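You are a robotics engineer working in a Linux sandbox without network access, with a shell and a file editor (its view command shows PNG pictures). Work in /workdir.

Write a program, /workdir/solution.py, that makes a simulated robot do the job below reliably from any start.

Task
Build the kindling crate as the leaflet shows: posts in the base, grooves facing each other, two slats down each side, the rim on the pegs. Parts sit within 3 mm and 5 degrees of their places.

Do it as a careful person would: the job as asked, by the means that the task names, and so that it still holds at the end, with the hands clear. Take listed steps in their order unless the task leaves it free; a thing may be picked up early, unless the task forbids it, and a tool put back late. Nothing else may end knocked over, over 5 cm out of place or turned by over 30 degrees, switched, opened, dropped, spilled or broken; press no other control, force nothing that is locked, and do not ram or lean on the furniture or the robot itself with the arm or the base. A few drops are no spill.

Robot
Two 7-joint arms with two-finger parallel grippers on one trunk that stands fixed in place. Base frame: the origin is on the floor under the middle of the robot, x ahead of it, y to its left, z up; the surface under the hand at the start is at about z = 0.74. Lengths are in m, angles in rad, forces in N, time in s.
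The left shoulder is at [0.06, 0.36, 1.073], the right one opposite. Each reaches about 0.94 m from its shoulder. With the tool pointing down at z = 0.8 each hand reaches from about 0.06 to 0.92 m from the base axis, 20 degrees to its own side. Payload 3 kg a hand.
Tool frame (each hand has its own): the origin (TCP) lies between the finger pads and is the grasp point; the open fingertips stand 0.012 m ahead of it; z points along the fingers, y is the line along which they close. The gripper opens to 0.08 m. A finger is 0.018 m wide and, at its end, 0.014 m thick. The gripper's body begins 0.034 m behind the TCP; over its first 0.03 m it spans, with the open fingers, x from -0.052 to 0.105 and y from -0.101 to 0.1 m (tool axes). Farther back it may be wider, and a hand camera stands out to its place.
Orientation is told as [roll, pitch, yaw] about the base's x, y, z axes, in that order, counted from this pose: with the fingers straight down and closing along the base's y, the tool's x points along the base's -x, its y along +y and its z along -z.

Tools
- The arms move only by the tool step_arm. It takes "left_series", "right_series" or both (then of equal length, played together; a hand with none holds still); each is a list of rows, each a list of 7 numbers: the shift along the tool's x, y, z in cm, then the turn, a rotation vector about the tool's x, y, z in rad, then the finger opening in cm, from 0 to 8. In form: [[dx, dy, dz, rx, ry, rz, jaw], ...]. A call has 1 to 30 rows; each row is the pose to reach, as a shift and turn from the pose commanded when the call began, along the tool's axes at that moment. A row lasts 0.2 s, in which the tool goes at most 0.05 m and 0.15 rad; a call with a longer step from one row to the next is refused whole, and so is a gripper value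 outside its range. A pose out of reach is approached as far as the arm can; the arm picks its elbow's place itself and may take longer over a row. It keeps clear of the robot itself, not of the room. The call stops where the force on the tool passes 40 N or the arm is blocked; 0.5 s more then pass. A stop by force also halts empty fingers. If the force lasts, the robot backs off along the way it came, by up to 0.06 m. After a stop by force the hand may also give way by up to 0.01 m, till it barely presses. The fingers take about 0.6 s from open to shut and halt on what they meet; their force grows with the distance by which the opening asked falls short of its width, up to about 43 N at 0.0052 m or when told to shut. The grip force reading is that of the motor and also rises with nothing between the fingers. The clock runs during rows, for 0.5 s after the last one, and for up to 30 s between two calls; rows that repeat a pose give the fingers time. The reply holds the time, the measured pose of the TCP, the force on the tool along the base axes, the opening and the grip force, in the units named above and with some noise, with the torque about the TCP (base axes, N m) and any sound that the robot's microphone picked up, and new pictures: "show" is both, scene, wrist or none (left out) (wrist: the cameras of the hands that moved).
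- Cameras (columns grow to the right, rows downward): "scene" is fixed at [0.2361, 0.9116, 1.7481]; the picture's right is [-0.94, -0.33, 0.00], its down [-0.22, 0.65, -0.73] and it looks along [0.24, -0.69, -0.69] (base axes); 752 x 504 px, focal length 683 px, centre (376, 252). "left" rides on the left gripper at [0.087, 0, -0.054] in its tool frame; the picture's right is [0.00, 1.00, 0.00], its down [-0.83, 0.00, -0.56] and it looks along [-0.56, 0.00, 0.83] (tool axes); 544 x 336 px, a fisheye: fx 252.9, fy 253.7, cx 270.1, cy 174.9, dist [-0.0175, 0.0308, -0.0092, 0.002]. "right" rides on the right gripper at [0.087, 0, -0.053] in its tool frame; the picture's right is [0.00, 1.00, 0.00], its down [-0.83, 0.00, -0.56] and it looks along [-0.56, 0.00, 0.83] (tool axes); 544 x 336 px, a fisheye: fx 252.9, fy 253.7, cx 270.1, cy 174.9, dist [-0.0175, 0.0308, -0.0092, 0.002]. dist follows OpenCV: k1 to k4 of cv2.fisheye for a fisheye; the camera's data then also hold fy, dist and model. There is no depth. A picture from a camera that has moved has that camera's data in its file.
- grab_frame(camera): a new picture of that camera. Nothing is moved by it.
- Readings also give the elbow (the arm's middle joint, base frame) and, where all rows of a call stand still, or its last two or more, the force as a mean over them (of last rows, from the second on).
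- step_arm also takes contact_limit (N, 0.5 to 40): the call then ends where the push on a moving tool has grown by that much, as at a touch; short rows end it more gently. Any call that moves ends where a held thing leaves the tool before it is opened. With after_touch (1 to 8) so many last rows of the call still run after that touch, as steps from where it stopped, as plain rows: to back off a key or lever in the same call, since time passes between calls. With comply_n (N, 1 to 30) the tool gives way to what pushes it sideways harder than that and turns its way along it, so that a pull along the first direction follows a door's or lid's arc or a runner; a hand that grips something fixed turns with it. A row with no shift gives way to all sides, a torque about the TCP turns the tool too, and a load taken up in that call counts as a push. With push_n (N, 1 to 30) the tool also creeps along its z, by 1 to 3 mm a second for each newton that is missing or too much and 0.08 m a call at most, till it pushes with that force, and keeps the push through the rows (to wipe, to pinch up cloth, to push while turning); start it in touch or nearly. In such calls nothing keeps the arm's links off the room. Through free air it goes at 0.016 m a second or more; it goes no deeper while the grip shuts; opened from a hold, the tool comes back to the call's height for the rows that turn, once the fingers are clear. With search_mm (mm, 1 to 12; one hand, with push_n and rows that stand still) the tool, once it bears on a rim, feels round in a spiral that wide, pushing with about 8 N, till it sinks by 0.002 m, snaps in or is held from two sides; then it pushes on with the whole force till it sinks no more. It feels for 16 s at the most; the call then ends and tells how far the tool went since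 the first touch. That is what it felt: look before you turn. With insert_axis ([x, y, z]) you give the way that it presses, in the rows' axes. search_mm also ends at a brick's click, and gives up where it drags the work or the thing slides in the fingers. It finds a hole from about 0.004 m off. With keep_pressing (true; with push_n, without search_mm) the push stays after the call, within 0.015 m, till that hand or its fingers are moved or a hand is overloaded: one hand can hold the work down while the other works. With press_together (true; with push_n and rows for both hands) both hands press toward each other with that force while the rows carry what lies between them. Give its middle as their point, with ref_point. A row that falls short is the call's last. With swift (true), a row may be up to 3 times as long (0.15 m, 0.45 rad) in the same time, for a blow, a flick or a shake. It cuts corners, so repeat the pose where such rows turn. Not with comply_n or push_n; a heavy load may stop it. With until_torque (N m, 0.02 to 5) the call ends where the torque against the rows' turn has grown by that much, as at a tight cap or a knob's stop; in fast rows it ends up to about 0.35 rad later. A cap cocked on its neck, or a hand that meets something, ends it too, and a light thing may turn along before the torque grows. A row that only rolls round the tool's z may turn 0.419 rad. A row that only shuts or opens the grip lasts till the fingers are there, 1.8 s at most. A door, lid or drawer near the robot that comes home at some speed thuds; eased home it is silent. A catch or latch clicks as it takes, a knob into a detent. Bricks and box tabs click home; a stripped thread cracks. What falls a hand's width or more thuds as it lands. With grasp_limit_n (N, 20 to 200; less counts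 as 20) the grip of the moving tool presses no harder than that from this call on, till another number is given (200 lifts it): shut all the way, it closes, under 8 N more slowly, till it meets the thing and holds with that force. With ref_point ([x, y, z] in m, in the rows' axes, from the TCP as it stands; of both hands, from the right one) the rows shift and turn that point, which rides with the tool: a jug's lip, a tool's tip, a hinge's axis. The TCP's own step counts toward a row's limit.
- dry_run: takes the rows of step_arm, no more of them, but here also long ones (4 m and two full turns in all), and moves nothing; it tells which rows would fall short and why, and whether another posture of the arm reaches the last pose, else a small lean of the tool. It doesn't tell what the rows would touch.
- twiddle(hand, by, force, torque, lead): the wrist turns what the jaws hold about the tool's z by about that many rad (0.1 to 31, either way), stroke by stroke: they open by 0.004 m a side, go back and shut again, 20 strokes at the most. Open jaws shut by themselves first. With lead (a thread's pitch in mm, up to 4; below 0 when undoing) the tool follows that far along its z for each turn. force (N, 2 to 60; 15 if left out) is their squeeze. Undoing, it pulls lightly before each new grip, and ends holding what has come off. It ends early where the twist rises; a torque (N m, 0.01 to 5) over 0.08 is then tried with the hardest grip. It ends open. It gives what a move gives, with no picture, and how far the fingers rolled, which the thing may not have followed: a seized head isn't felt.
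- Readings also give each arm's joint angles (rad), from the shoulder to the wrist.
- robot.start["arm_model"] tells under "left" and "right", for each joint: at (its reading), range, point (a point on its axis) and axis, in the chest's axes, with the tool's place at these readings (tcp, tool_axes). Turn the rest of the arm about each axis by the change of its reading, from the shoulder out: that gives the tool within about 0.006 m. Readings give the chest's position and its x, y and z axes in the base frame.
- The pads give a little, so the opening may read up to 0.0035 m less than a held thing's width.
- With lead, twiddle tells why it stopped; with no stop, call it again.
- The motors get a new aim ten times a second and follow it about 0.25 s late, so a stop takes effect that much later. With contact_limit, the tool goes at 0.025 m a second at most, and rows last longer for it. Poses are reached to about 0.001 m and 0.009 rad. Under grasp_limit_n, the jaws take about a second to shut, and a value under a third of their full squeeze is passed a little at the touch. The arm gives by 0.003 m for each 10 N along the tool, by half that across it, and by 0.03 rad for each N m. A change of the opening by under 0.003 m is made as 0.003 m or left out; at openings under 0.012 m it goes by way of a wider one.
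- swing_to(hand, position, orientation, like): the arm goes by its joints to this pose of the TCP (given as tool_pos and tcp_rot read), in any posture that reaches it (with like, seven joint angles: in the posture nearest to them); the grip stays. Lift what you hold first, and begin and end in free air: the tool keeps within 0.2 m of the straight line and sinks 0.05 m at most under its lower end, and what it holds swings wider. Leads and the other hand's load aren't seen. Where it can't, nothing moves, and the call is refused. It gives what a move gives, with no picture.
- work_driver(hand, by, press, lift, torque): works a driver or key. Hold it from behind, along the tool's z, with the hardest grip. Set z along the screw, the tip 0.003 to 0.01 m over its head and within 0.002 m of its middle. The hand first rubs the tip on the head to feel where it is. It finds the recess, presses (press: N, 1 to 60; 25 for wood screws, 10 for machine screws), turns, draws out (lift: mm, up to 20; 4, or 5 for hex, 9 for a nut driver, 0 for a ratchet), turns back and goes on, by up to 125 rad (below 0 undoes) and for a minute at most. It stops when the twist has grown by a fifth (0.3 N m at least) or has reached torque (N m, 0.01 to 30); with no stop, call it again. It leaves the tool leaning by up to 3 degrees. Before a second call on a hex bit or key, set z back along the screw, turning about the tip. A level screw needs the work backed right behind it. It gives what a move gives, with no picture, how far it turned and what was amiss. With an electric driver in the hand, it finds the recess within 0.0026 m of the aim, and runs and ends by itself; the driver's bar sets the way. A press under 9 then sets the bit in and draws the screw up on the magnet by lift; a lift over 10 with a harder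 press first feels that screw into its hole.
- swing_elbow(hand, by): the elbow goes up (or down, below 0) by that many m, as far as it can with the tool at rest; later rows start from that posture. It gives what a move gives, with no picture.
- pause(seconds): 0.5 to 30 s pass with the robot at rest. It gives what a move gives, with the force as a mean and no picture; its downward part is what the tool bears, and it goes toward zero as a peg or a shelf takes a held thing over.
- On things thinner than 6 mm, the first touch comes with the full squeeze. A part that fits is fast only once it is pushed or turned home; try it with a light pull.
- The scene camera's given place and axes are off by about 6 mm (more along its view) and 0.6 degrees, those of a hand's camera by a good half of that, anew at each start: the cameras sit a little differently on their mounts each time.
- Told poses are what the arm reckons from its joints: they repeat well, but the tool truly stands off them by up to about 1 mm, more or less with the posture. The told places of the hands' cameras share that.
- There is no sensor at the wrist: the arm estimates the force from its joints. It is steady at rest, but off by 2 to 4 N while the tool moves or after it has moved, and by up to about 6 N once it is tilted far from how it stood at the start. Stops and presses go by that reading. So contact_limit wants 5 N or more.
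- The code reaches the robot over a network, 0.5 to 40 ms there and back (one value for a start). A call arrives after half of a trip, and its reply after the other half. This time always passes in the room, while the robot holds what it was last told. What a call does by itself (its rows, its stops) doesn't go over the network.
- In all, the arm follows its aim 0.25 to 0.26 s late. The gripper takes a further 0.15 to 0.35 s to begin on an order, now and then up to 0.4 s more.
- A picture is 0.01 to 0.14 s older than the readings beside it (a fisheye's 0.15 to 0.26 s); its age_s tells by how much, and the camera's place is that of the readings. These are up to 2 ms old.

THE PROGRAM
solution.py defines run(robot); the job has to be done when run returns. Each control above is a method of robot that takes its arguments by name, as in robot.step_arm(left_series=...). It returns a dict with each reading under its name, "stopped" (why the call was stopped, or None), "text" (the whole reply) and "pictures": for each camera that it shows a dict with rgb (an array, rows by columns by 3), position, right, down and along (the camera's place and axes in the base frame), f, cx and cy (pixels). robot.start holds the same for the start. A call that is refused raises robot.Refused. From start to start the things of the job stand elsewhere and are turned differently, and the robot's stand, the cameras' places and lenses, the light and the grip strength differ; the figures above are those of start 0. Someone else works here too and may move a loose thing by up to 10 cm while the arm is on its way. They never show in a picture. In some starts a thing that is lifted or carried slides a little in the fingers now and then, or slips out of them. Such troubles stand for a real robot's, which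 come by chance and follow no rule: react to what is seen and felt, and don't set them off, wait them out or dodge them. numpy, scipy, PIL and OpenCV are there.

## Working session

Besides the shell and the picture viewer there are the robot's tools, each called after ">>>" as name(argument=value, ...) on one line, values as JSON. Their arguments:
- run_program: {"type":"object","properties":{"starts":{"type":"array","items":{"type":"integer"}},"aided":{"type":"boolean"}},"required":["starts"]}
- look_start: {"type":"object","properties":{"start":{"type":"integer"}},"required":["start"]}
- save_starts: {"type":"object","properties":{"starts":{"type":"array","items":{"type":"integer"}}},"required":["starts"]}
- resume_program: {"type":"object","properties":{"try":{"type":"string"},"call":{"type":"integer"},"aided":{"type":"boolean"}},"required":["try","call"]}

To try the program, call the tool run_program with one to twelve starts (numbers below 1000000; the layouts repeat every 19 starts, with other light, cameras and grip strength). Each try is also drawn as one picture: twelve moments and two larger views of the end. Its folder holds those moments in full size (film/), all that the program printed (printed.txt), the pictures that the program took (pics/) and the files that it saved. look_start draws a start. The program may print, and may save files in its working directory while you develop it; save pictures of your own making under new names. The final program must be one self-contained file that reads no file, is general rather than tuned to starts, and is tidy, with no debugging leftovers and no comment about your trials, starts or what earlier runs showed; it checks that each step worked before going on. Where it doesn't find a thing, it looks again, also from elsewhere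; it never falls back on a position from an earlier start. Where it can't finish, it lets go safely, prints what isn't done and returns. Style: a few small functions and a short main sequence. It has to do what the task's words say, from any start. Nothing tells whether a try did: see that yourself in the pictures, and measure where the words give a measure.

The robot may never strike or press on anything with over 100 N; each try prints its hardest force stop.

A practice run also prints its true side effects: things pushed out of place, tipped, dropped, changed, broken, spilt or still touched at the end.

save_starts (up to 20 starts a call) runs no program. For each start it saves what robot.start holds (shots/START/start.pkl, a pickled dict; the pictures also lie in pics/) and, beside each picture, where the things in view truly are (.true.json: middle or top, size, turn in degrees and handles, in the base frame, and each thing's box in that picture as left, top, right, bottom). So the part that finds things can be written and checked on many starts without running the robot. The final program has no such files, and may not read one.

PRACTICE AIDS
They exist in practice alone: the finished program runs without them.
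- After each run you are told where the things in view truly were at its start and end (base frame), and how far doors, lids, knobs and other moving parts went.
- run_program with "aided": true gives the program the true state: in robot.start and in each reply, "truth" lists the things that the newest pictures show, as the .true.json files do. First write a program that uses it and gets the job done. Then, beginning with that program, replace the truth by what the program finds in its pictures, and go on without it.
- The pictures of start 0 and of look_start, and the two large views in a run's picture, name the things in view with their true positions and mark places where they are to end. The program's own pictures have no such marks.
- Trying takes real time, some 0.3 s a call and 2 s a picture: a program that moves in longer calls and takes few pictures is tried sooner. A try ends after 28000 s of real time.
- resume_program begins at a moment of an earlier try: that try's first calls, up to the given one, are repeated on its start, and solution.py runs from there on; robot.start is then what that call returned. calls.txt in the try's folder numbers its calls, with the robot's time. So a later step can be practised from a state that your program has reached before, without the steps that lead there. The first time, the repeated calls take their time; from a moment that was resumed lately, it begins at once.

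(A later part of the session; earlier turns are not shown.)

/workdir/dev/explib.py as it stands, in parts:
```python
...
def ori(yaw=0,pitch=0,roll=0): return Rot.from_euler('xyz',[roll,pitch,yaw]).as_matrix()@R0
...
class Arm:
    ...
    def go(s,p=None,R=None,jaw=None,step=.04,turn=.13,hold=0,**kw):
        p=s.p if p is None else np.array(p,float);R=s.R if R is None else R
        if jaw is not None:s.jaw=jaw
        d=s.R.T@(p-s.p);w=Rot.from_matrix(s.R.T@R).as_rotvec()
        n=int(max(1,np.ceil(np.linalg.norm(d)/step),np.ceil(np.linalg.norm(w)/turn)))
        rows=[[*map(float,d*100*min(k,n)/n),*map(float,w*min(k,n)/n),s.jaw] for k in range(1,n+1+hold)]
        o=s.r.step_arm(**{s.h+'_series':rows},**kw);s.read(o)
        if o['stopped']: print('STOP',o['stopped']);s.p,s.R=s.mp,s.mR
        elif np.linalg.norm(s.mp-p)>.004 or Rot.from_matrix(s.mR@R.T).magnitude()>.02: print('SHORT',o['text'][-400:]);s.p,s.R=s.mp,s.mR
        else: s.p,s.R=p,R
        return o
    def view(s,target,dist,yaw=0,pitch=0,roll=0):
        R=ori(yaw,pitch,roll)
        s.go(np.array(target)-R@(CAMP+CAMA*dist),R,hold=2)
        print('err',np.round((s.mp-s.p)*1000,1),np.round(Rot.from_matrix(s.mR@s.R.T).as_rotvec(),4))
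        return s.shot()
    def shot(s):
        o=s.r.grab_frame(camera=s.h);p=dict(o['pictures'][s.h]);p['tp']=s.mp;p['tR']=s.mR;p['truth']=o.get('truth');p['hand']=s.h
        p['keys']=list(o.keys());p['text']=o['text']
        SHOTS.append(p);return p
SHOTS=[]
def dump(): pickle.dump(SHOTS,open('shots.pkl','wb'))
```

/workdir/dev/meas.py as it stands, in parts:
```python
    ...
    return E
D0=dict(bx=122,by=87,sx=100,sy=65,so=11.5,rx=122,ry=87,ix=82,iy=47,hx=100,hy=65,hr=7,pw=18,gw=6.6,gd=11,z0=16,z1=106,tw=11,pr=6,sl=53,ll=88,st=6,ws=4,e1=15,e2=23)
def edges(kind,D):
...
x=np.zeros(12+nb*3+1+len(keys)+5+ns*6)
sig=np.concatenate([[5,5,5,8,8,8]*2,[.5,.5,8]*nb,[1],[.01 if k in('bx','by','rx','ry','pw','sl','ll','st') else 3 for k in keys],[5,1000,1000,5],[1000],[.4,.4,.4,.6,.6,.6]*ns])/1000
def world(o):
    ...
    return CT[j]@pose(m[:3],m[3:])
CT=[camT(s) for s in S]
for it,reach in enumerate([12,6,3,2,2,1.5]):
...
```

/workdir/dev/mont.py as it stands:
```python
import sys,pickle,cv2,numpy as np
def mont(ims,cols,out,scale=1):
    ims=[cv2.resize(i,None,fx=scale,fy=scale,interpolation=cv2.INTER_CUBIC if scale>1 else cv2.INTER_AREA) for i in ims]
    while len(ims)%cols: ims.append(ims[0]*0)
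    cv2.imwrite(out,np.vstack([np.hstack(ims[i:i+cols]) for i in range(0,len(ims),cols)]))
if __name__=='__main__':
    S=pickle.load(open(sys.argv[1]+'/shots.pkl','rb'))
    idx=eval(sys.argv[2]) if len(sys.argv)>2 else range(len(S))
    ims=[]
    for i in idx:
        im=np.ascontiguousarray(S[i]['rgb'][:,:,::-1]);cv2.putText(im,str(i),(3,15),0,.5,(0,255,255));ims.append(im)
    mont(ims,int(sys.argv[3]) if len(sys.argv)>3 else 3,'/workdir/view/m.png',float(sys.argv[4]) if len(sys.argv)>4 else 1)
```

>>> run_program(starts=[0], aided=true)

```text
start 0: the program ran to its end; ended at 39 s after 36 calls; force stops 0; side effects: kc post4 is still touched; picture: runs/005_start0/film.png
truly, at the start (base frame, m): crate base middle [0.518, -0.1, 0.749], turned 4.0 degrees; grooved post middle [0.578, 0.062, 0.803], turned 63.0 degrees; grooved post middle [0.508, 0.271, 0.803], turned -61.0 degrees; grooved post middle [0.507, 0.102, 0.803], turned -118.0 degrees; grooved post middle [0.393, 0.377, 0.803], turned 55.0 degrees; long slat middle [0.374, -0.399, 0.762], turned 70.0 degrees; long slat middle [0.766, -0.315, 0.762], turned -147.0 degrees; long slat middle [0.74, -0.006, 0.762], turned 91.0 degrees; long slat middle [0.594, -0.304, 0.762], turned -98.0 degrees; short slat middle [0.413, -0.243, 0.762], turned -21.0 degrees; short slat middle [0.776, -0.193, 0.762], turned 84.0 degrees; short slat middle [0.486, -0.324, 0.762], turned -146.0 degrees; short slat middle [0.618, -0.476, 0.762], turned -54.0 degrees; crate rim middle [0.699, 0.269, 0.748], turned -143.0 degrees
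truly, at the end (base frame, m): crate base middle [0.518, -0.1, 0.749], turned 4.0 degrees; grooved post middle [0.578, 0.062, 0.803], turned 63.0 degrees; grooved post middle [0.508, 0.271, 0.803], turned -61.0 degrees; grooved post middle [0.507, 0.102, 0.803], turned -118.0 degrees; grooved post middle [0.5, 0.0, 1.016], turned 0.0 degrees; long slat middle [0.374, -0.399, 0.762], turned 70.0 degrees; long slat middle [0.766, -0.315, 0.762], turned -147.0 degrees; long slat middle [0.74, -0.006, 0.762], turned 91.0 degrees; long slat middle [0.594, -0.304, 0.762], turned -98.0 degrees; short slat middle [0.413, -0.243, 0.762], turned -21.0 degrees; short slat middle [0.776, -0.193, 0.762], turned 84.0 degrees; short slat middle [0.486, -0.324, 0.762], turned -146.0 degrees; crate rim middle [0.699, 0.269, 0.748], turned -143.0 degrees
8 1.7 0.08 0.0
6 3.9 0.0601 0.1
4.5 6.0 0.0449 0.1
3 8.1 0.03 0.0
2 10.2 0.0199 0.1
1.2 12.3 0.0121 0.1
0 14.3 0.0 33.5
t: 20.3
left_tool_pos: [0.3928, 0.3775, 0.8363]
left_tcp_rot: [0.002, 0.0, -0.612]
left_ft_force: [0.9, -0.9, -0.6]
left_mean force: [0.83, -0.96, -0.56]
left_ft_torque: [0.05, 0.29, -0.09]
left_gripper_width: 0.0355
left_gripper_force: 43.3
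left_joint angles: [0.311, -0.054, -0.387, 2.93, -0.082, 0.26, -0.609]
left_elbow: [0.126, 0.372, 1.3931]
right_tool_pos: [0.5607, -0.41, 1.0601]
right_tcp_rot: [0.0, 0.002, 0.0]
right_ft_force: [-0.7, 0.1, -1.0]
right_mean force: [-0.53, 0.25, -0.97]
right_ft_torque: [-0.08, -0.02, -0.01]
right_gripper_width: 0.08
right_gripper_force: 0.1
right_joint angles: [-0.117, -0.119, 0.017, 2.236, 0.003, 1.025, -0.101]
right_elbow: [0.104, -0.364, 1.3971]
left joints allow a turn about the tool's z of: [3.142, -2.618]
chest position: [0.0001, 0.0001, 1.0731]
chest axes: [[1.0, 0.0, 0.0], [0.0, 1.0, 0.0], [0.0, 0.0, 1.0]]
err [-0.1  0.3  0.1] [-0.    -0.    -0.001]
SHORT ht_mean force: [-2.26, -26.28, 12.56]
right_ft_torque: [1.54, 0.0, 0.1]
right_gripper_width: 0.08
right_gripper_force: 0.2
right_joint angles: [0.457, -0.031, -0.106, 2.419, 1.4, 0.935, -2.238]
right_elbow: [0.129, -0.336, 1.3912]
right joints allow a turn about the tool's z of: [4.189, -1.396]
chest position: [0.0001, 0.0001, 1.0731]
chest axes: [[1.0, 0.0, 0.0], [0.0, 1.0, 0.0], [0.0, 0.0, 1.0]]
err [0. 0. 0.] [0. 0. 0.]
SHORT  force: [-1.07, -1.33, -1.44]
right_ft_torque: [0.2, 0.06, -0.12]
right_gripper_width: 0.08
right_gripper_force: 0.0
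right_joint angles: [0.253, -0.33, -0.283, 2.363, 0.885, 1.278, -1.937]
right_elbow: [0.0392, -0.3891, 1.398]
right joints allow a turn about the tool's z of: [4.014, -1.745]
chest position: [0.0001, 0.0, 1.0731]
chest axes: [[1.0, -0.0001, 0.0], [0.0001, 1.0, 0.0], [0.0, 0.0, 1.0]]
err [0. 0. 0.] [0. 0. 0.]
err [-0.   0.2 -1. ] [-0.008   0.0023  0.0043]
err [-0.8 -0.5 -1.5] [-0.008   0.0023  0.0023]
```

```bash
cd /workdir; python3 dev/mont.py runs/005_start0 "[0,3,6,7,8,10,11,12,13,15,16,17]"
```

```text
(no output)
```

View /workdir/view/m.png

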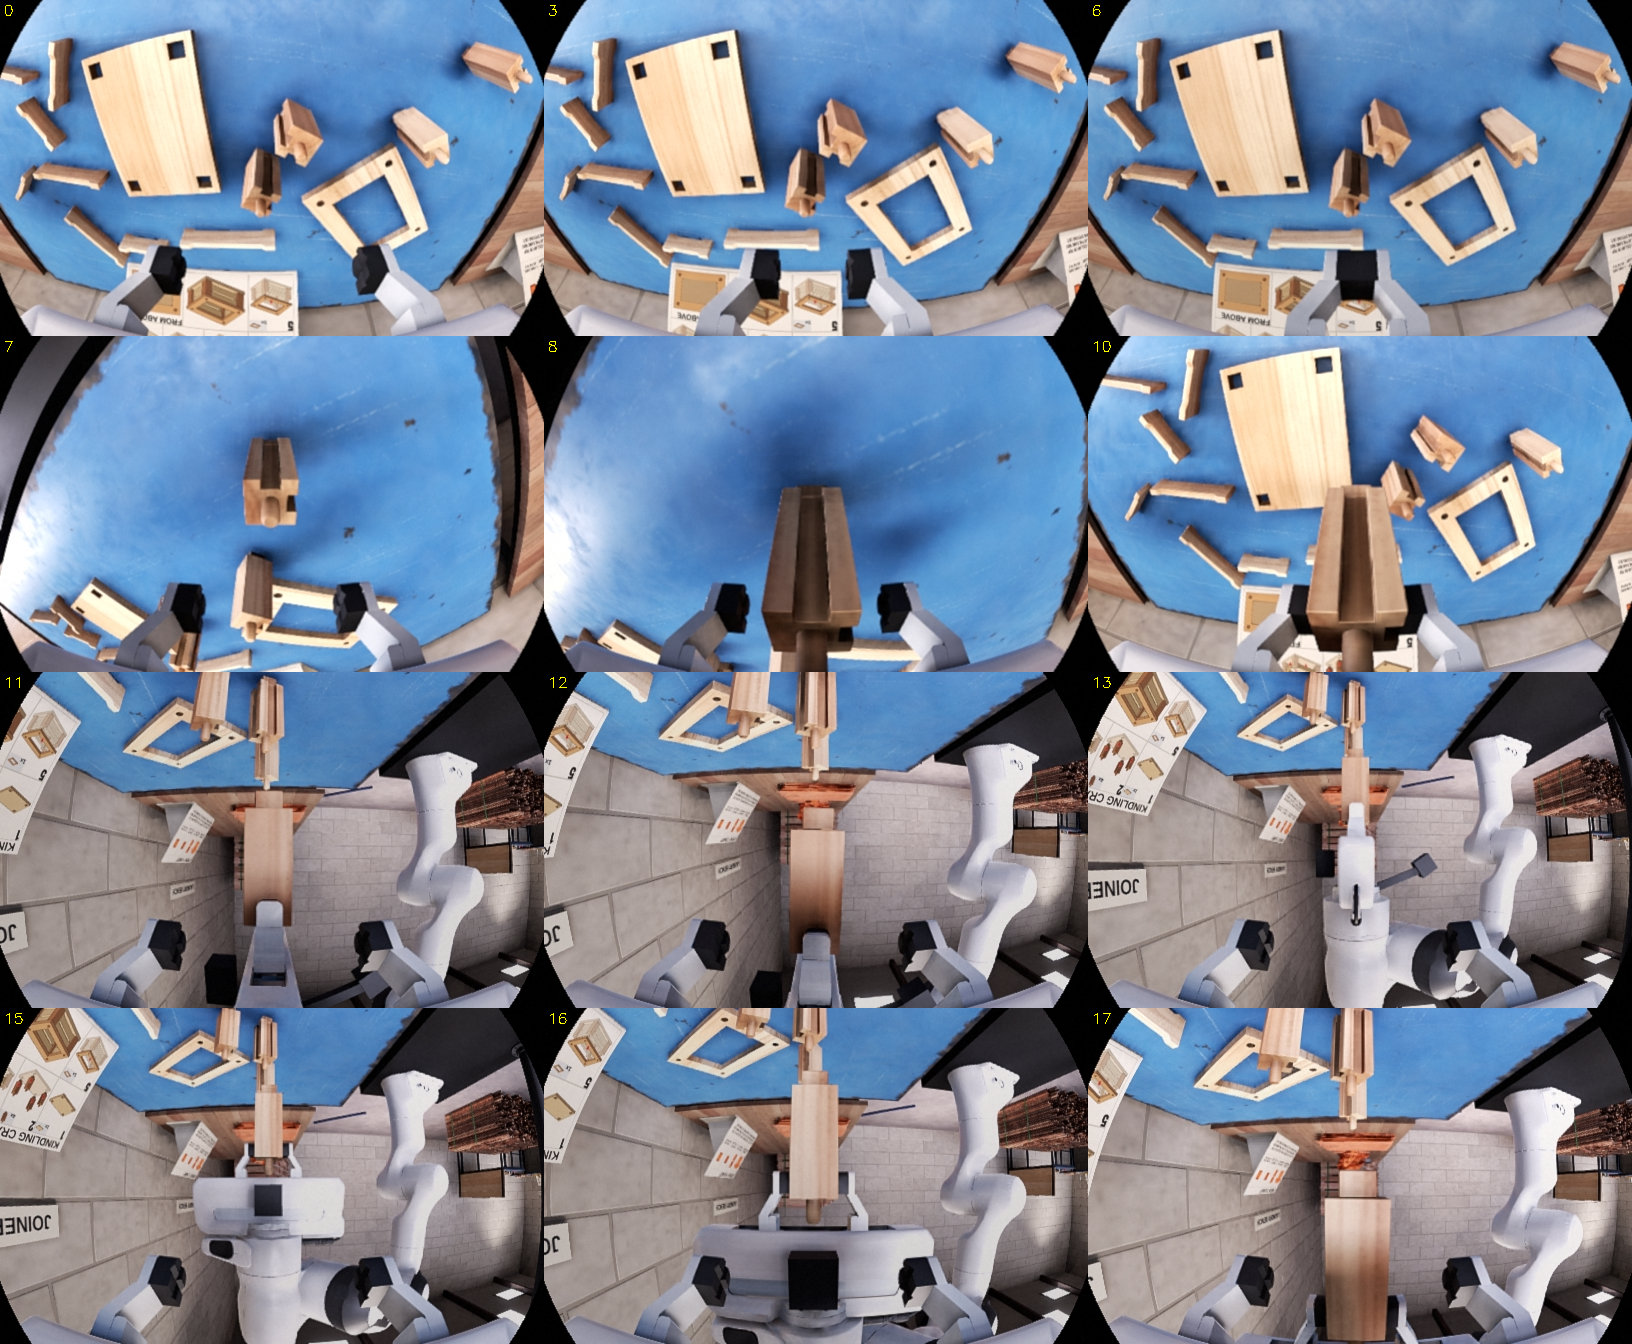

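```bash
cd /workdir && python3 -c "
import pickle,cv2,numpy as np
S=pickle.load(open('runs/005_start0/shots.pkl','rb'))
def c(s,x,y,w=100): return cv2.resize(s['rgb'][y-w//2:y+w//2,x-w//2:x+w//2,::-1],(520,520),interpolation=cv2.INTER_CUBIC)
cv2.imwrite('view/a.png',np.vstack([np.hstack([c(S[13],290,180,160),c(S[16],270,140,170),c(S[17],270,190,80)]),np.hstack([c(S[16],270,190,110),c(S[15],270,180,170),c(S[11],290,240,190)])]))
for s in S[:2]+S[11:12]:
    C=np.stack([s['right'],s['down'],s['along']],1); print(s['tR'].T@C, s['tR'].T@(s['position']-s['tp']))
for i in range(20):
    d=pickle.load(open(f'shots/{i}/start.pkl','rb'))
    from scipy.spatial.transform import Rotation as Rot
    o=[]
    for h in ['left','right']:
        s=d['pictures'][h];R=Rot.from_euler('xyz',d[h+'_tcp_rot']).as_matrix()@np.diag([-1,1,-1]);C=np.stack([s['right'],s['down'],s['along']],1)
        o+=[np.round(R.T@(s['position']-d[h+'_tool_pos'])*1000,1),np.round(Rot.from_matrix(R.T@C).as_rotvec(),3),s['cx'],s['cy']]
    print(i,*o)
"
```

```text
[[-9.99393334e-04 -8.27926092e-01 -5.60848151e-01]
 [ 1.00000260e+00 -1.66808540e-03  7.80850599e-04]
 [-1.69800788e-03 -5.60843056e-01  8.27923446e-01]] [ 0.08679205 -0.00048135 -0.05377284]
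[[-9.99393334e-04 -8.27926292e-01 -5.60747951e-01]
 [ 1.00000260e+00 -1.76808500e-03  7.80850199e-04]
 [-1.69800788e-03 -5.60842856e-01  8.28023246e-01]] [ 0.08679205 -0.00048135 -0.05377284]
[[-1.79635514e-03 -8.26342189e-01 -5.63064661e-01]
 [ 1.00000431e+00 -1.16958465e-03 -1.40851909e-03]
 [ 4.94093306e-04 -5.63060350e-01  8.26344053e-01]] [ 0.08685832 -0.00027155 -0.05298895]
0 [ 86.7  -0.5 -53.8] [-0.467 -0.465  1.522] 270.1 174.9 [ 86.4   0.1 -52.9] [-0.468 -0.467  1.521] 270.1 174.9
1 [ 86.2  -0.6 -53.6] [-0.466 -0.468  1.521] 270.1 174.9 [ 86.1   0.1 -53.4] [-0.465 -0.467  1.521] 270.1 174.9
2 [ 87.    0.5 -53.5] [-0.469 -0.468  1.52 ] 270.1 174.9 [ 86.8  -0.3 -53. ] [-0.469 -0.469  1.52 ] 270.1 174.9
3 [ 87.    0.5 -53.7] [-0.468 -0.467  1.519] 270.1 174.9 [ 87.2  -0.4 -53. ] [-0.466 -0.468  1.52 ] 270.1 174.9
4 [ 86.6  -1.  -53.7] [-0.469 -0.469  1.521] 270.1 174.9 [ 86.6  -0.2 -53. ] [-0.469 -0.47   1.52 ] 270.1 174.9
5 [ 86.3   0.3 -53.3] [-0.468 -0.468  1.521] 270.1 174.9 [ 86.6   0.  -53.3] [-0.468 -0.467  1.521] 270.1 174.9
6 [ 86.4   0.7 -53.6] [-0.468 -0.471  1.519] 270.1 174.9 [ 86.9  -0.1 -53.3] [-0.467 -0.47   1.518] 270.1 174.9
7 [ 86.2   0.1 -53.8] [-0.469 -0.467  1.52 ] 270.1 174.9 [ 87.    0.  -53.1] [-0.469 -0.468  1.519] 270.1 174.9
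8 [ 87.1  -0.8 -53.8] [-0.469 -0.468  1.521] 270.1 174.9 [ 86.3   0.  -53.1] [-0.468 -0.468  1.521] 270.1 174.9
9 [ 86.6  -0.4 -53.7] [-0.465 -0.469  1.519] 270.1 174.9 [ 86.1   0.3 -53.4] [-0.466 -0.469  1.519] 270.1 174.9
10 [ 86.9  -0.4 -53.7] [-0.468 -0.467  1.52 ] 270.1 174.9 [ 86.3   0.1 -53.2] [-0.467 -0.467  1.519] 270.1 174.9
11 [ 86.3   0.4 -53.7] [-0.465 -0.466  1.52 ] 270.1 174.9 [ 86.9   0.1 -53.1] [-0.465 -0.467  1.519] 270.1 174.9
12 [ 86.   -0.7 -53.9] [-0.468 -0.467  1.521] 270.1 174.9 [ 86.4   0.1 -53.1] [-0.468 -0.468  1.519] 270.1 174.9
13 [ 86.2  -0.2 -53.7] [-0.469 -0.468  1.52 ] 270.1 174.9 [ 86.7   0.2 -53.2] [-0.468 -0.469  1.52 ] 270.1 174.9
14 [ 86.9   0.3 -53.7] [-0.465 -0.468  1.518] 270.1 174.9 [ 86.8  -0.3 -53.2] [-0.466 -0.469  1.519] 270.1 174.9
15 [ 86.6  -0.8 -53.8] [-0.467 -0.468  1.518] 270.1 174.9 [ 86.4   0.1 -53. ] [-0.466 -0.468  1.517] 270.1 174.9
16 [ 85.8   0.3 -53.7] [-0.469 -0.47   1.519] 270.1 174.9 [ 87.    0.  -53.4] [-0.469 -0.469  1.519] 270.1 174.9
17 [ 87.2   0.3 -54. ] [-0.467 -0.465  1.519] 270.1 174.9 [ 86.5  -0.2 -53. ] [-0.467 -0.465  1.519] 270.1 174.9
18 [ 86.2   0.4 -53.7] [-0.466 -0.466  1.52 ] 270.1 174.9 [ 87.1   0.3 -53.1] [-0.467 -0.467  1.52 ] 270.1 174.9
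19 [ 87.1   0.5 -53.8] [-0.467 -0.466  1.521] 270.1 174.9 [ 86.6  -0.2 -53.4] [-0.467 -0.466  1.52 ] 270.1 174.9
```

View /workdir/view/a.png

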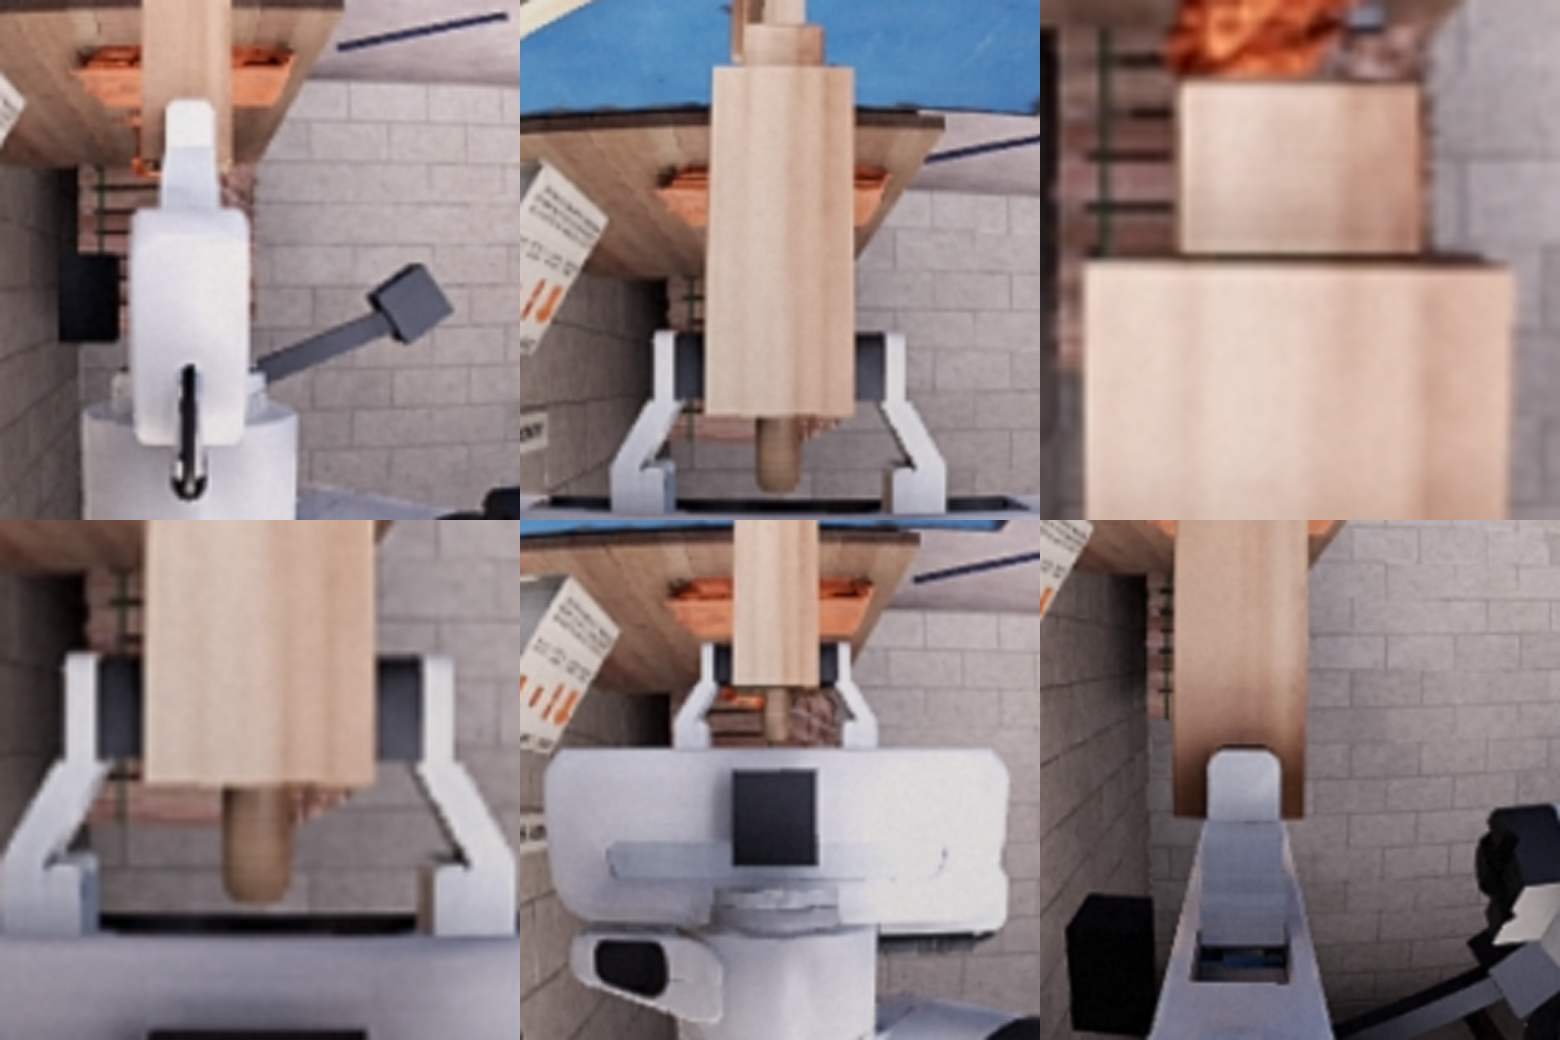

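```bash
cd /workdir && cat > dev/t.py <<'E'
import pickle,cv2,numpy as np
from scipy.spatial.transform import Rotation as Rot
np.set_printoptions(precision=2,suppress=True,linewidth=170)
for r in ['004','005']:
  for s in pickle.load(open(f'runs/{r}_start0/shots.pkl','rb')):
    C=np.stack([s['right'],s['down'],s['along']],1); print(s['hand'],Rot.from_matrix(s['tR'].T@C).as_rotvec()*1000, s['tR'].T@(s['position']-s['tp'])*1000,s['age_s'])
S=pickle.load(open('runs/005_start0/shots.pkl','rb'))
def proj(s,P):
    r=np.hypot(P[...,0],P[...,1])+1e-12;t=np.arctan2(r,P[...,2]);d=s['dist'];t2=t*t
    g=t*(1+t2*(d[0]+t2*(d[1]+t2*(d[2]+t2*d[3]))))/r
    return np.stack([s['f']*g*P[...,0]+s['cx']-.5,s['fy']*g*P[...,1]+s['cy']-.5],-1).astype(np.float32)
from scipy.ndimage import gaussian_filter1d as gf
from scipy.signal import find_peaks
def line(s,a,b):
    C=np.stack([s['right'],s['down'],s['along']],1);c=s['position']+C@np.array([-.56,-3.5,-5])/1000;C=C@Rot.from_rotvec(np.array([-3.5-1.6,-1.2,-4])/1000).as_matrix()
    t=np.linspace(0,1,2000)[:,None];Q=np.array(a)+(np.array(b)-a)*t;P=Q/1000+[.5,0,1.05-.0963]
    pr=cv2.remap(s['rgb'].astype(np.float32),proj(s,(P-c)@C)[None],None,cv2.INTER_CUBIC)[0]
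    g=np.linalg.norm(gf(pr,.4/np.linalg.norm(Q[1]-Q[0]),0,order=1),axis=1);k=find_peaks(g,g.max()*.3)[0];ax=np.argmax(abs(np.array(b)-a))
    return Q[k,ax]
for i in (16,17,15):
    s=S[i];print(i,'body w',line(s,[-25,-18,30],[25,-18,30]),'tenon w',line(s,[-15,-11,8],[15,-11,8]),'body z',line(s,[12,-18,5],[12,-18,115]),'tenon z',line(s,[0,-11,-5],[0,-11,22]),'peg',line(s,[-10,0,114],[10,0,114]),line(s,[-10,0,125],[10,0,125]),line(s,[0,-4,118],[0,-4,130]))
E
python3 dev/t.py
```

```text
left [-466.39 -468.83 1519.78] [ 86.02  -0.47 -53.85] 0.214
left [-466.76 -465.49 1521.44] [ 86.37  -0.61 -53.6 ] 0.215
left [-467.62 -467.14 1520.97] [ 87.11  -0.57 -53.53] 0.239
left [-467.85 -466.3  1520.34] [ 87.46  -0.51 -53.59] 0.207
left [-469.   -467.06 1520.8 ] [ 87.43  -0.3  -53.27] 0.21
left [-467.58 -467.16 1521.46] [ 86.8   -0.62 -53.3 ] 0.224
left [-467.47 -467.31 1519.4 ] [ 86.7   -0.75 -53.65] 0.215
left [-466.93 -468.12 1521.13] [ 86.13  -0.33 -53.71] 0.23
left [-466.95 -468.1  1520.56] [ 86.05  -0.33 -54.09] 0.231
left [-466.86 -466.61 1520.48] [ 86.27  -0.76 -53.79] 0.232
left [-468.56 -466.19 1521.34] [ 87.28  -0.48 -53.19] 0.226
left [-468.74 -467.23 1521.11] [ 87.51   0.16 -53.56] 0.225
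left [-468.98 -465.31 1520.37] [ 87.27  -0.54 -53.94] 0.207
left [-469.05 -467.   1520.09] [ 87.14  -0.33 -53.78] 0.223
left [-468.22 -466.18 1520.66] [ 87.22  -0.18 -54.03] 0.221
right [-469.01 -467.41 1520.21] [ 86.61  -0.22 -53.18] 0.202
right [-467.81 -465.84 1520.1 ] [ 86.09   0.25 -53.41] 0.204
right [-465.3  -466.34 1520.9 ] [ 86.39   0.29 -53.15] 0.194
right [-466.37 -466.27 1520.5 ] [ 86.63   0.28 -53.17] 0.196
left [-467.48 -465.44 1521.43] [ 86.79  -0.48 -53.77] 0.234
left [-467.44 -465.38 1521.49] [ 86.79  -0.48 -53.77] 0.225
left [-467.44 -465.38 1521.49] [ 86.79  -0.48 -53.77] 0.226
left [-467.5  -465.43 1521.48] [ 86.79  -0.48 -53.77] 0.216
left [-467.5  -465.43 1521.48] [ 86.79  -0.48 -53.77] 0.23
left [-465.86 -466.84 1520.91] [ 86.79  -0.37 -53.77] 0.221
left [-465.89 -466.86 1520.9 ] [ 86.79  -0.37 -53.77] 0.235
left [-466.36 -466.62 1520.62] [ 86.42  -0.86 -53.67] 0.226
left [-466.05 -468.7  1521.4 ] [ 86.38  -0.41 -53.5 ] 0.226
left [-466.32 -468.64 1521.38] [ 86.3   -0.36 -53.6 ] 0.216
left [-466.98 -467.31 1519.99] [ 86.91  -0.57 -53.83] 0.232
right [-467.8  -469.39 1521.11] [ 86.86  -0.27 -52.99] 0.2
right [-468.7  -467.56 1521.03] [ 86.82  -0.71 -53.29] 0.199
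right [-469.44 -468.17 1520.96] [ 87.12  -0.61 -53.31] 0.19
left [-465.28 -469.01 1520.04] [ 85.61   0.1  -53.63] 0.219
right [-469.83 -468.02 1521.03] [ 87.14  -0.91 -53.17] 0.213
right [-467.   -468.47 1521.65] [ 86.66  -0.07 -53.32] 0.193
right [-467.93 -467.33 1521.3 ] [ 86.74  -0.15 -53.26] 0.216
16 body w [-18.07  17.9 ] tenon w [-11.22 -10.2   -3.98  10.45  13.71] body z [ 12.7   14.68  16.28 103.99 109.55] tenon z [-0.06  1.56 13.13] peg [-5.13 -2.45  5.38  7.19] [-7.48 -3.32  1.49  3.67  5.76] [127.07]
17 body w [-17.65  18.2 ] tenon w [-11.85 -10.33  10.38] body z [  5.88   7.09  10.12  11.27  15.29 104.71 106.42 108.07] tenon z [-2.69  0.19 14.77 16.03] peg [-9.38 -6.22 -4.7  -3.12 -1.71  1.44  3.11  8.3 ] [] [118.44]
15 body w [-17.75 -15.55  -9.37  18.77] tenon w [-11.5  -10.45  10.56  12.6   14.17] body z [104.82 109.72 114.28] tenon z [ 1.09  5.82 10.9  14.4 ] peg [-2.44  5.44] [-7.91 -3.91 -2.93  1.49  2.47  4.02  5.18  8.02] [126.82 129.32]
```

```bash
cd /workdir && cat > dev/t.py <<'E'
import pickle,cv2,numpy as np
from scipy.spatial.transform import Rotation as Rot
np.set_printoptions(precision=2,suppress=True,linewidth=170)
M=Rot.from_rotvec([-.4673,-.4673,1.5206]).as_matrix()
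for r in ['003','004','005']:
  for s in pickle.load(open(f'runs/{r}_start0/shots.pkl','rb')):
    C=np.stack([s['right'],s['down'],s['along']],1);R=C@M.T
    print(s['hand'],s['tp'],Rot.from_matrix(s['tR']@np.diag([-1,1,-1])).as_euler('xyz'),Rot.from_matrix(R@s['tR'].T).as_rotvec()*1000, (s['position']-s['tp']-R@[.0866,0,-.0533])*1000)
E
python3 dev/t.py; sed -e 's/^CT=\[camT(s) for s in S\]/def camU(s):\n    T=np.eye(4);T[:3,:3]=s["tR"];T[:3,3]=s["tp"];return T@pose([.0866,0,-.0533],[-.4673,-.4673,1.5206])\nCT=[camU(s) for s in S]/' -e 's/\[.4,.4,.4,.6,.6,.6\]/[.6,.6,.6,2,2,2]/' -e 's/ix=82,iy=47/ix=86,iy=51/;s/z1=106,tw=11/z1=104.5,tw=10.5/;s/e1=15,e2=23/e1=18,e2=26/' dev/meas.py > dev/meas2.py; python3 dev/meas2.py | tail -33;  sed -e 's/CT=\[camU/CT=[camT/' dev/meas2.py > dev/meas3.py; python3 dev/meas3.py | tail -33
```

```text
left [ 0.8  -0.07  1.02] [-0.  -0.4 -0. ] [ 0.31  1.46 -0.51] [-0.5  -0.65  0.28]
left [ 0.82 -0.04  1.01] [-0.   -0.37  0.  ] [ 0.44 -0.47  0.03] [-0.12 -0.7   0.27]
left [ 0.82 -0.04  1.01] [-0.   -0.37  0.  ] [ 1.09 -0.41  0.2 ] [-0.43 -0.77  0.57]
left [0.45 0.03 0.93] [ 0.03  0.23 -0.49] [0.7  0.12 0.29] [-0.31 -0.74  0.28]
left [0.63 0.39 0.94] [-0.    0.23 -0.  ] [ 0.78  1.02 -0.07] [-0.29 -0.42  0.21]
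left [0.36 0.5  0.94] [0.   0.42 0.  ] [ 1.77  1.81 -0.08] [-0.05 -0.59  0.29]
left [0.3  0.5  0.91] [ 0.   -0.07 -0.  ] [0.63 1.23 0.72] [-0.61 -0.58  0.43]
left [0.3  0.57 0.91] [ 0.07 -0.33 -1.22] [-1.26  2.52 -0.32] [-0.22 -0.63  0.39]
left [0.3  0.53 0.91] [ 0.04 -0.37 -0.44] [-0.78  0.89 -0.44] [-0.23 -0.93  0.21]
right [ 0.6  -0.49  0.84] [-0.   -0.3   0.63] [1.6  0.69 0.75] [ 0.26  0.19 -0.29]
right [ 0.64 -0.46  0.84] [0.   0.4  0.63] [ 1.88  0.62 -0.4 ] [ 0.15 -0.1  -0.17]
right [ 0.34 -0.38  0.85] [ 0.   -0.3  -0.35] [1.64 1.65 0.47] [ 0.17 -0.02 -0.13]
left [ 0.52 -0.09  0.92] [-0.   0.3 -1.5] [-0.56  1.49  0.75] [-0.49 -0.78  0.38]
left [ 0.54 -0.11  0.92] [ 0.   0.5 -0.5] [ 1.33  1.05 -0.72] [-0.09 -0.62  0.08]
left [ 0.46 -0.1   0.91] [ 0.  0. -0.] [ 0.4  -0.07 -0.27] [-0.5  -0.57  0.23]
left [ 0.51 -0.1   0.92] [0.   0.29 0.8 ] [0.49 0.88 0.3 ] [-0.24 -0.84  0.51]
left [0.7  0.27 0.92] [0.  0.3 0.8] [ 1.5   0.25 -0.36] [-0.35 -0.68  0.29]
left [0.65 0.27 0.91] [0. 0. 0.] [ 0.51 -0.02 -0.74] [-0.2  -0.65  0.  ]
left [0.72 0.26 0.92] [-0.   0.5 -0.5] [ 0.19 -0.35  1.11] [-0.23 -0.64  0.37]
left [0.7  0.27 0.92] [-0.   0.3 -1.5] [-0.3   0.73 -0.56] [-0.38 -0.62  0.27]
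left [0.4  0.34 0.92] [ 0.    0.59 -1.5 ] [-0.34  0.67  0.2 ] [-0.32 -0.95  0.36]
left [0.43 0.35 0.88] [ 0.    0.6  -0.61] [0.58 0.45 0.18] [-0.02 -0.88  0.19]
left [0.41 0.4  0.91] [0.01 0.3  0.96] [ 0.88  1.2  -0.74] [-0.05 -0.8   0.09]
left [0.38 0.36 0.92] [-0.   -0.    0.96] [ 1.31  0.43 -0.34] [-0.65 -0.6   0.33]
left [0.35 0.31 0.91] [-0.   -0.4   0.96] [0.78 1.42 1.68] [-0.21 -0.91  0.31]
left [0.34 0.31 0.91] [ 0.01 -0.4   0.89] [ 1.24 -0.01  1.08] [-0.25 -0.65  0.33]
left [0.35 0.31 0.92] [ 0.01 -0.4   0.86] [0.55 0.85 0.8 ] [-0.49 -0.71  0.42]
right [ 0.52 -0.1   0.92] [0.  0.3 1.5] [1.25 0.91 0.18] [ 0.13  0.04 -0.03]
right [ 0.54 -0.09  0.92] [0.  0.5 0.5] [0.9  1.13 0.34] [ 0.21  0.55 -0.17]
right [ 0.47 -0.1   0.91] [ 0. -0.  0.] [-0.63  1.9  -0.16] [ 0.11  0.24 -0.32]
right [ 0.51 -0.1   0.92] [ 0.   0.3 -0.8] [0.93 0.81 0.31] [ 0.11  0.33 -0.2 ]
left [0.48 0.07 1.01] [-0. -0. -0.] [ 1.42  1.12 -0.23] [-0.25 -0.43  0.38]
left [0.48 0.07 1.01] [-0. -0. -0.] [ 1.45  1.19 -0.27] [-0.26 -0.43  0.37]
left [0.48 0.07 1.01] [-0. -0. -0.] [ 1.45  1.19 -0.27] [-0.26 -0.43  0.37]
left [0.48 0.07 1.01] [-0. -0. -0.] [ 1.45  1.12 -0.27] [-0.25 -0.43  0.38]
left [0.48 0.07 1.01] [-0. -0. -0.] [ 1.45  1.12 -0.27] [-0.25 -0.43  0.38]
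left [0.48 0.07 1.01] [ 0. -0. -0.] [-0.55  1.22 -0.28] [-0.26 -0.43  0.37]
left [0.48 0.07 1.01] [ 0. -0. -0.] [-0.55  1.2  -0.28] [-0.26 -0.43  0.37]
left [0.39 0.38 0.93] [-0.01 -0.   -0.62] [0.43 0.95 0.09] [-0.4  -0.77  0.29]
left [0.39 0.38 0.84] [ 0.    0.   -0.61] [-1.12  0.76 -1.25] [-0.16 -0.61  0.2 ]
left [0.39 0.38 0.84] [ 0.    0.   -0.61] [-1.04  0.53 -1.19] [-0.05 -0.61  0.31]
left [0.5  0.   1.05] [ 0.  0. -0.] [-0.38  0.15  0.54] [-0.31 -0.55  0.51]
right [ 0.5  -0.1   1.05] [-0.   -0.9   1.57] [ 1.6   0.36 -1.22] [ 0.4   0.02 -0.25]
right [ 0.5  -0.08  1.01] [-0.02 -1.02  1.57] [1.02 0.75 0.55] [ 0.7  -0.16 -0.1 ]
right [ 0.5  -0.24  1.15] [ 0.01 -0.93  1.56] [1.88 0.91 0.5 ] [ 0.59 -0.39 -0.24]
left [0.5  0.   1.05] [ 0.    0.   -1.57] [ 0.15  2.42 -0.13] [-0.04 -0.99  0.31]
right [ 0.5  -0.24  1.15] [ 0.01 -0.93  1.56] [2.03 1.12 0.8 ] [ 0.87 -0.3  -0.33]
right [ 0.5  -0.11  1.09] [ 0.   -0.96  1.57] [ 0.46  0.79 -1.22] [ 0.21 -0.07  0.  ]
right [ 0.5  -0.06  1.01] [ 0.   -0.96  1.57] [0.36 0.84 0.13] [ 0.18 -0.07 -0.11]
5 5345 0.10407476882291011 [ 0.981 -2.552 -6.435 -2.441  3.227  1.773 -0.053 -3.09  -5.097 -2.465 -1.349 -4.213] [-0.647] [ 0.003 -0.362 -0.137 -0.002] [0.269]
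{'bx': 122.0, 'by': 87.0, 'sx': 100.04, 'sy': 65.05, 'so': 11.48, 'rx': 122.0, 'ry': 87.0, 'ix': 85.99, 'iy': 50.92, 'hx': 100.01, 'hy': 65.01, 'hr': 6.66, 'pw': 17.98, 'gw': 6.71, 'gd': 10.94, 'z0': 16.39, 'z1': 104.75, 'tw': 10.52, 'pr': 6.0, 'sl': 53.0, 'll': 88.0, 'st': 5.99, 'ws': 5.79, 'e1': 18.96, 'e2': 23.61}
[[-0.68   0.568 -0.076 -0.107  0.454  0.251  0.     0.139 -0.124 -0.673  0.    -0.031  0.218  0.474]
 [-0.723  0.147 -0.427  0.469 -0.101 -0.451  0.    -0.033 -0.341 -0.44   0.    -0.563 -0.502 -0.479]
 [-1.439 -8.217 -4.083 -2.036 -0.331  7.964  0.    -2.051 10.655 -3.937  0.     2.954  3.439  3.135]]
[[-0.384 -0.506 -0.216  0.092 -1.048 -0.205]
 [ 0.102 -0.167  0.001 -0.118  0.403  0.518]
 [ 0.148  0.216  0.076  0.385  0.817 -0.772]
 [-0.241  0.721  0.094 -0.158  0.667 -1.305]
 [-0.02   0.379  0.651 -1.303  0.786  0.712]
 [ 0.212 -0.238  0.171 -0.221  0.132  1.619]
 [ 0.225  0.123  0.069 -0.109 -1.064 -0.147]
 [-0.303 -0.479 -0.052 -0.355 -2.168  1.675]
 [-0.596 -0.632  0.054  1.207 -1.161 -0.113]
 [-0.15  -0.15   0.104  0.217 -0.258 -0.325]
 [-0.215  0.35  -0.098 -0.277  0.748  0.862]
 [ 0.186  0.139 -0.155 -0.955  1.226  0.073]
 [ 0.097  0.367  0.21  -0.763  1.289 -0.356]
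 [ 0.069  0.56  -0.094 -1.267 -0.107 -2.209]
 [ 0.363  0.109 -0.17   0.051 -0.539 -0.625]
 [ 0.084  0.061 -0.142  0.351  0.368 -1.352]
 [ 0.153  0.063 -0.045 -1.106  1.     0.98 ]
 [ 0.437  0.393  0.553  0.592 -0.244  0.176]
 [ 0.175 -0.011  0.194 -0.342  2.069  0.292]
 [ 0.288 -0.116 -0.129  0.352  0.668 -0.028]
 [ 0.277 -0.008 -0.14   1.279  0.675 -0.442]
 [-0.032 -0.171 -0.14   0.33  -0.129  0.424]
 [ 0.205 -0.211 -0.149  0.518  0.363  0.153]
 [-0.208  0.017 -0.002 -0.063 -0.748  0.161]
 [-0.012 -0.34  -0.179  1.004 -0.347  0.442]
 [-0.404 -0.307 -0.076 -0.062 -2.262  0.355]
 [-0.524  0.19  -0.073 -0.587 -1.391 -2.018]
 [ 0.078 -0.433 -0.485  1.     0.375  1.306]]
5 5347 0.10326931452379015 [ 1.336 -2.795 -5.877 -2.148  3.02   1.273 -0.268 -3.4   -5.014 -2.909 -1.438 -4.574] [-0.973] [ 0.003 -0.325 -0.229 -0.001] [0.266]
{'bx': 122.0, 'by': 87.0, 'sx': 100.03, 'sy': 65.05, 'so': 11.47, 'rx': 122.0, 'ry': 87.0, 'ix': 85.99, 'iy': 50.91, 'hx': 100.02, 'hy': 65.0, 'hr': 6.66, 'pw': 17.98, 'gw': 6.71, 'gd': 10.94, 'z0': 16.35, 'z1': 104.73, 'tw': 10.53, 'pr': 6.0, 'sl': 53.0, 'll': 88.0, 'st': 5.99, 'ws': 5.78, 'e1': 19.57, 'e2': 22.93}
[[-0.741  0.493 -0.26  -0.199  0.215  0.282  0.    -0.06  -0.14  -0.662  0.    -0.03   0.213  0.297]
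 [-0.812  0.06  -0.642  0.339 -0.35  -0.543  0.    -0.022 -0.382 -0.553  0.    -0.604 -0.569 -0.611]
 [-1.075 -7.827 -3.697 -1.864 -0.209  7.803  0.    -1.868 10.868 -3.688  0.     3.591  3.673  3.329]]
[[-0.195 -0.952 -0.36   1.014  0.093  0.809]
 [ 0.176 -0.182 -0.128 -0.992  0.414 -0.083]
 [ 0.216  0.465  0.187  0.303  1.162 -0.931]
 [-0.198  1.128  0.461 -1.034  0.393 -1.205]
 [-0.108  0.777  0.69  -1.27   0.312  0.453]
 [ 0.278 -0.208 -0.103 -0.295  0.67   1.097]
 [ 0.366  0.076  0.116  0.008 -0.949  1.168]
 [-0.363 -0.776 -0.228  0.193 -1.462  1.589]
 [-0.674 -0.989  0.09   1.899 -1.31  -0.056]
 [-0.089 -0.377  0.098  0.55  -0.169 -0.297]
 [-0.118  0.709 -0.253 -0.749  0.323  0.176]
 [-0.228  0.313  0.05  -1.035  0.692 -0.478]
 [ 0.053  0.346  0.236 -0.75   0.756 -0.429]
 [-0.033  0.379 -0.177 -0.758 -0.563 -2.02 ]
 [ 0.127  0.03  -0.011  0.209 -0.946 -0.635]
 [ 0.303 -0.024 -0.09   1.248  0.486 -1.274]
 [-0.047 -0.165 -0.033 -0.582  0.306  1.242]
 [ 0.335  0.435  0.447 -0.211  0.412  0.417]
 [ 0.055  0.297  0.294 -0.826  2.002  0.617]
 [ 0.521 -0.164 -0.073  0.2    0.817  0.093]
 [ 0.233  0.1   -0.213  0.611  0.41  -0.357]
 [-0.124 -0.102 -0.178  0.066 -0.448  0.35 ]
 [ 0.214 -0.176 -0.149  0.405  0.395  0.11 ]
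 [-0.131  0.008 -0.003 -0.036 -0.485  0.091]
 [ 0.096 -0.448 -0.137  1.325  0.082  0.634]
 [-0.426 -0.431 -0.282  0.102 -2.018  0.067]
 [-0.331  0.218  0.034 -0.563 -1.531 -2.341]
 [ 0.107 -0.38  -0.441  0.651  0.252  0.985]]
```

```bash
cd /workdir && cat > dev/e1.py <<'E'
def run(robot):
    t0=time.time()
    L=Arm(robot,'left');Rr=Arm(robot,'right')
    for h in ('left','right','scene'):
        p=dict(robot.start['pictures'][h]);p['hand']=h;p['truth']=robot.start['truth'];SHOTS.append(p)
    b=[t for t in robot.start['truth'] if t['name']=='crate base'][0];c=np.array([*b['centre'][:2],.758])
    Rr.go([.42,-.45,1.08],ori(0,.25))
    for A,s in ((L,1),(Rr,-1)):
        for x,y,p in [(.42,.45,.25),(.68,.45,.1),(.68,.15,.1),(.42,.15,.25)]:
            A.go([x,y*s,1.08],ori(0,p),hold=2);A.shot()
        t=c.copy();t[0]=min(t[0],.62);t[1]*=.5
        for y,p in [(-1.7,.3),(-.5,0),(-.5,.5),(.9,.3)]:
            A.view(t,.27,y*s,p)
        A.go([.42,.45*s,1.08],ori(0,.25))
    print('real',time.time()-t0)
    if c[0]>.72:
        a=np.radians(b['yaw']);a=(a+np.pi/2)%np.pi-np.pi/2
        g=c+Rot.from_euler('z',a).apply([-.1,.0818,0.001])
        L.go(g+[0,0,.15],ori(a),jaw=2);L.go(g+[0,0,.1],hold=2);L.shot()
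        g=c+Rot.from_euler('z',a).apply([-.1168,-.065,0.001])
        L.go(g+[0,0,.1],ori(a-np.pi/2),hold=2);L.go(g,contact_limit=8);print(L.o['text'][:200]);L.go(jaw=0);print(L.o['text'][:250]);L.shot()
        L.go(g+[-.07,0,0.001],step=.01);print(L.o['text'][:250]);L.go(jaw=2);L.go(L.p+[0,0,.2],hold=2);L.shot()
    dump()
E
sed -i "s/print('SHORT',o\['text'\]\[-400:\])/print('SHORT',s.mp-p)/; /print('err'/d" dev/explib.py
cat dev/explib.py dev/e1.py > solution.py
```

```text
(no output)
```

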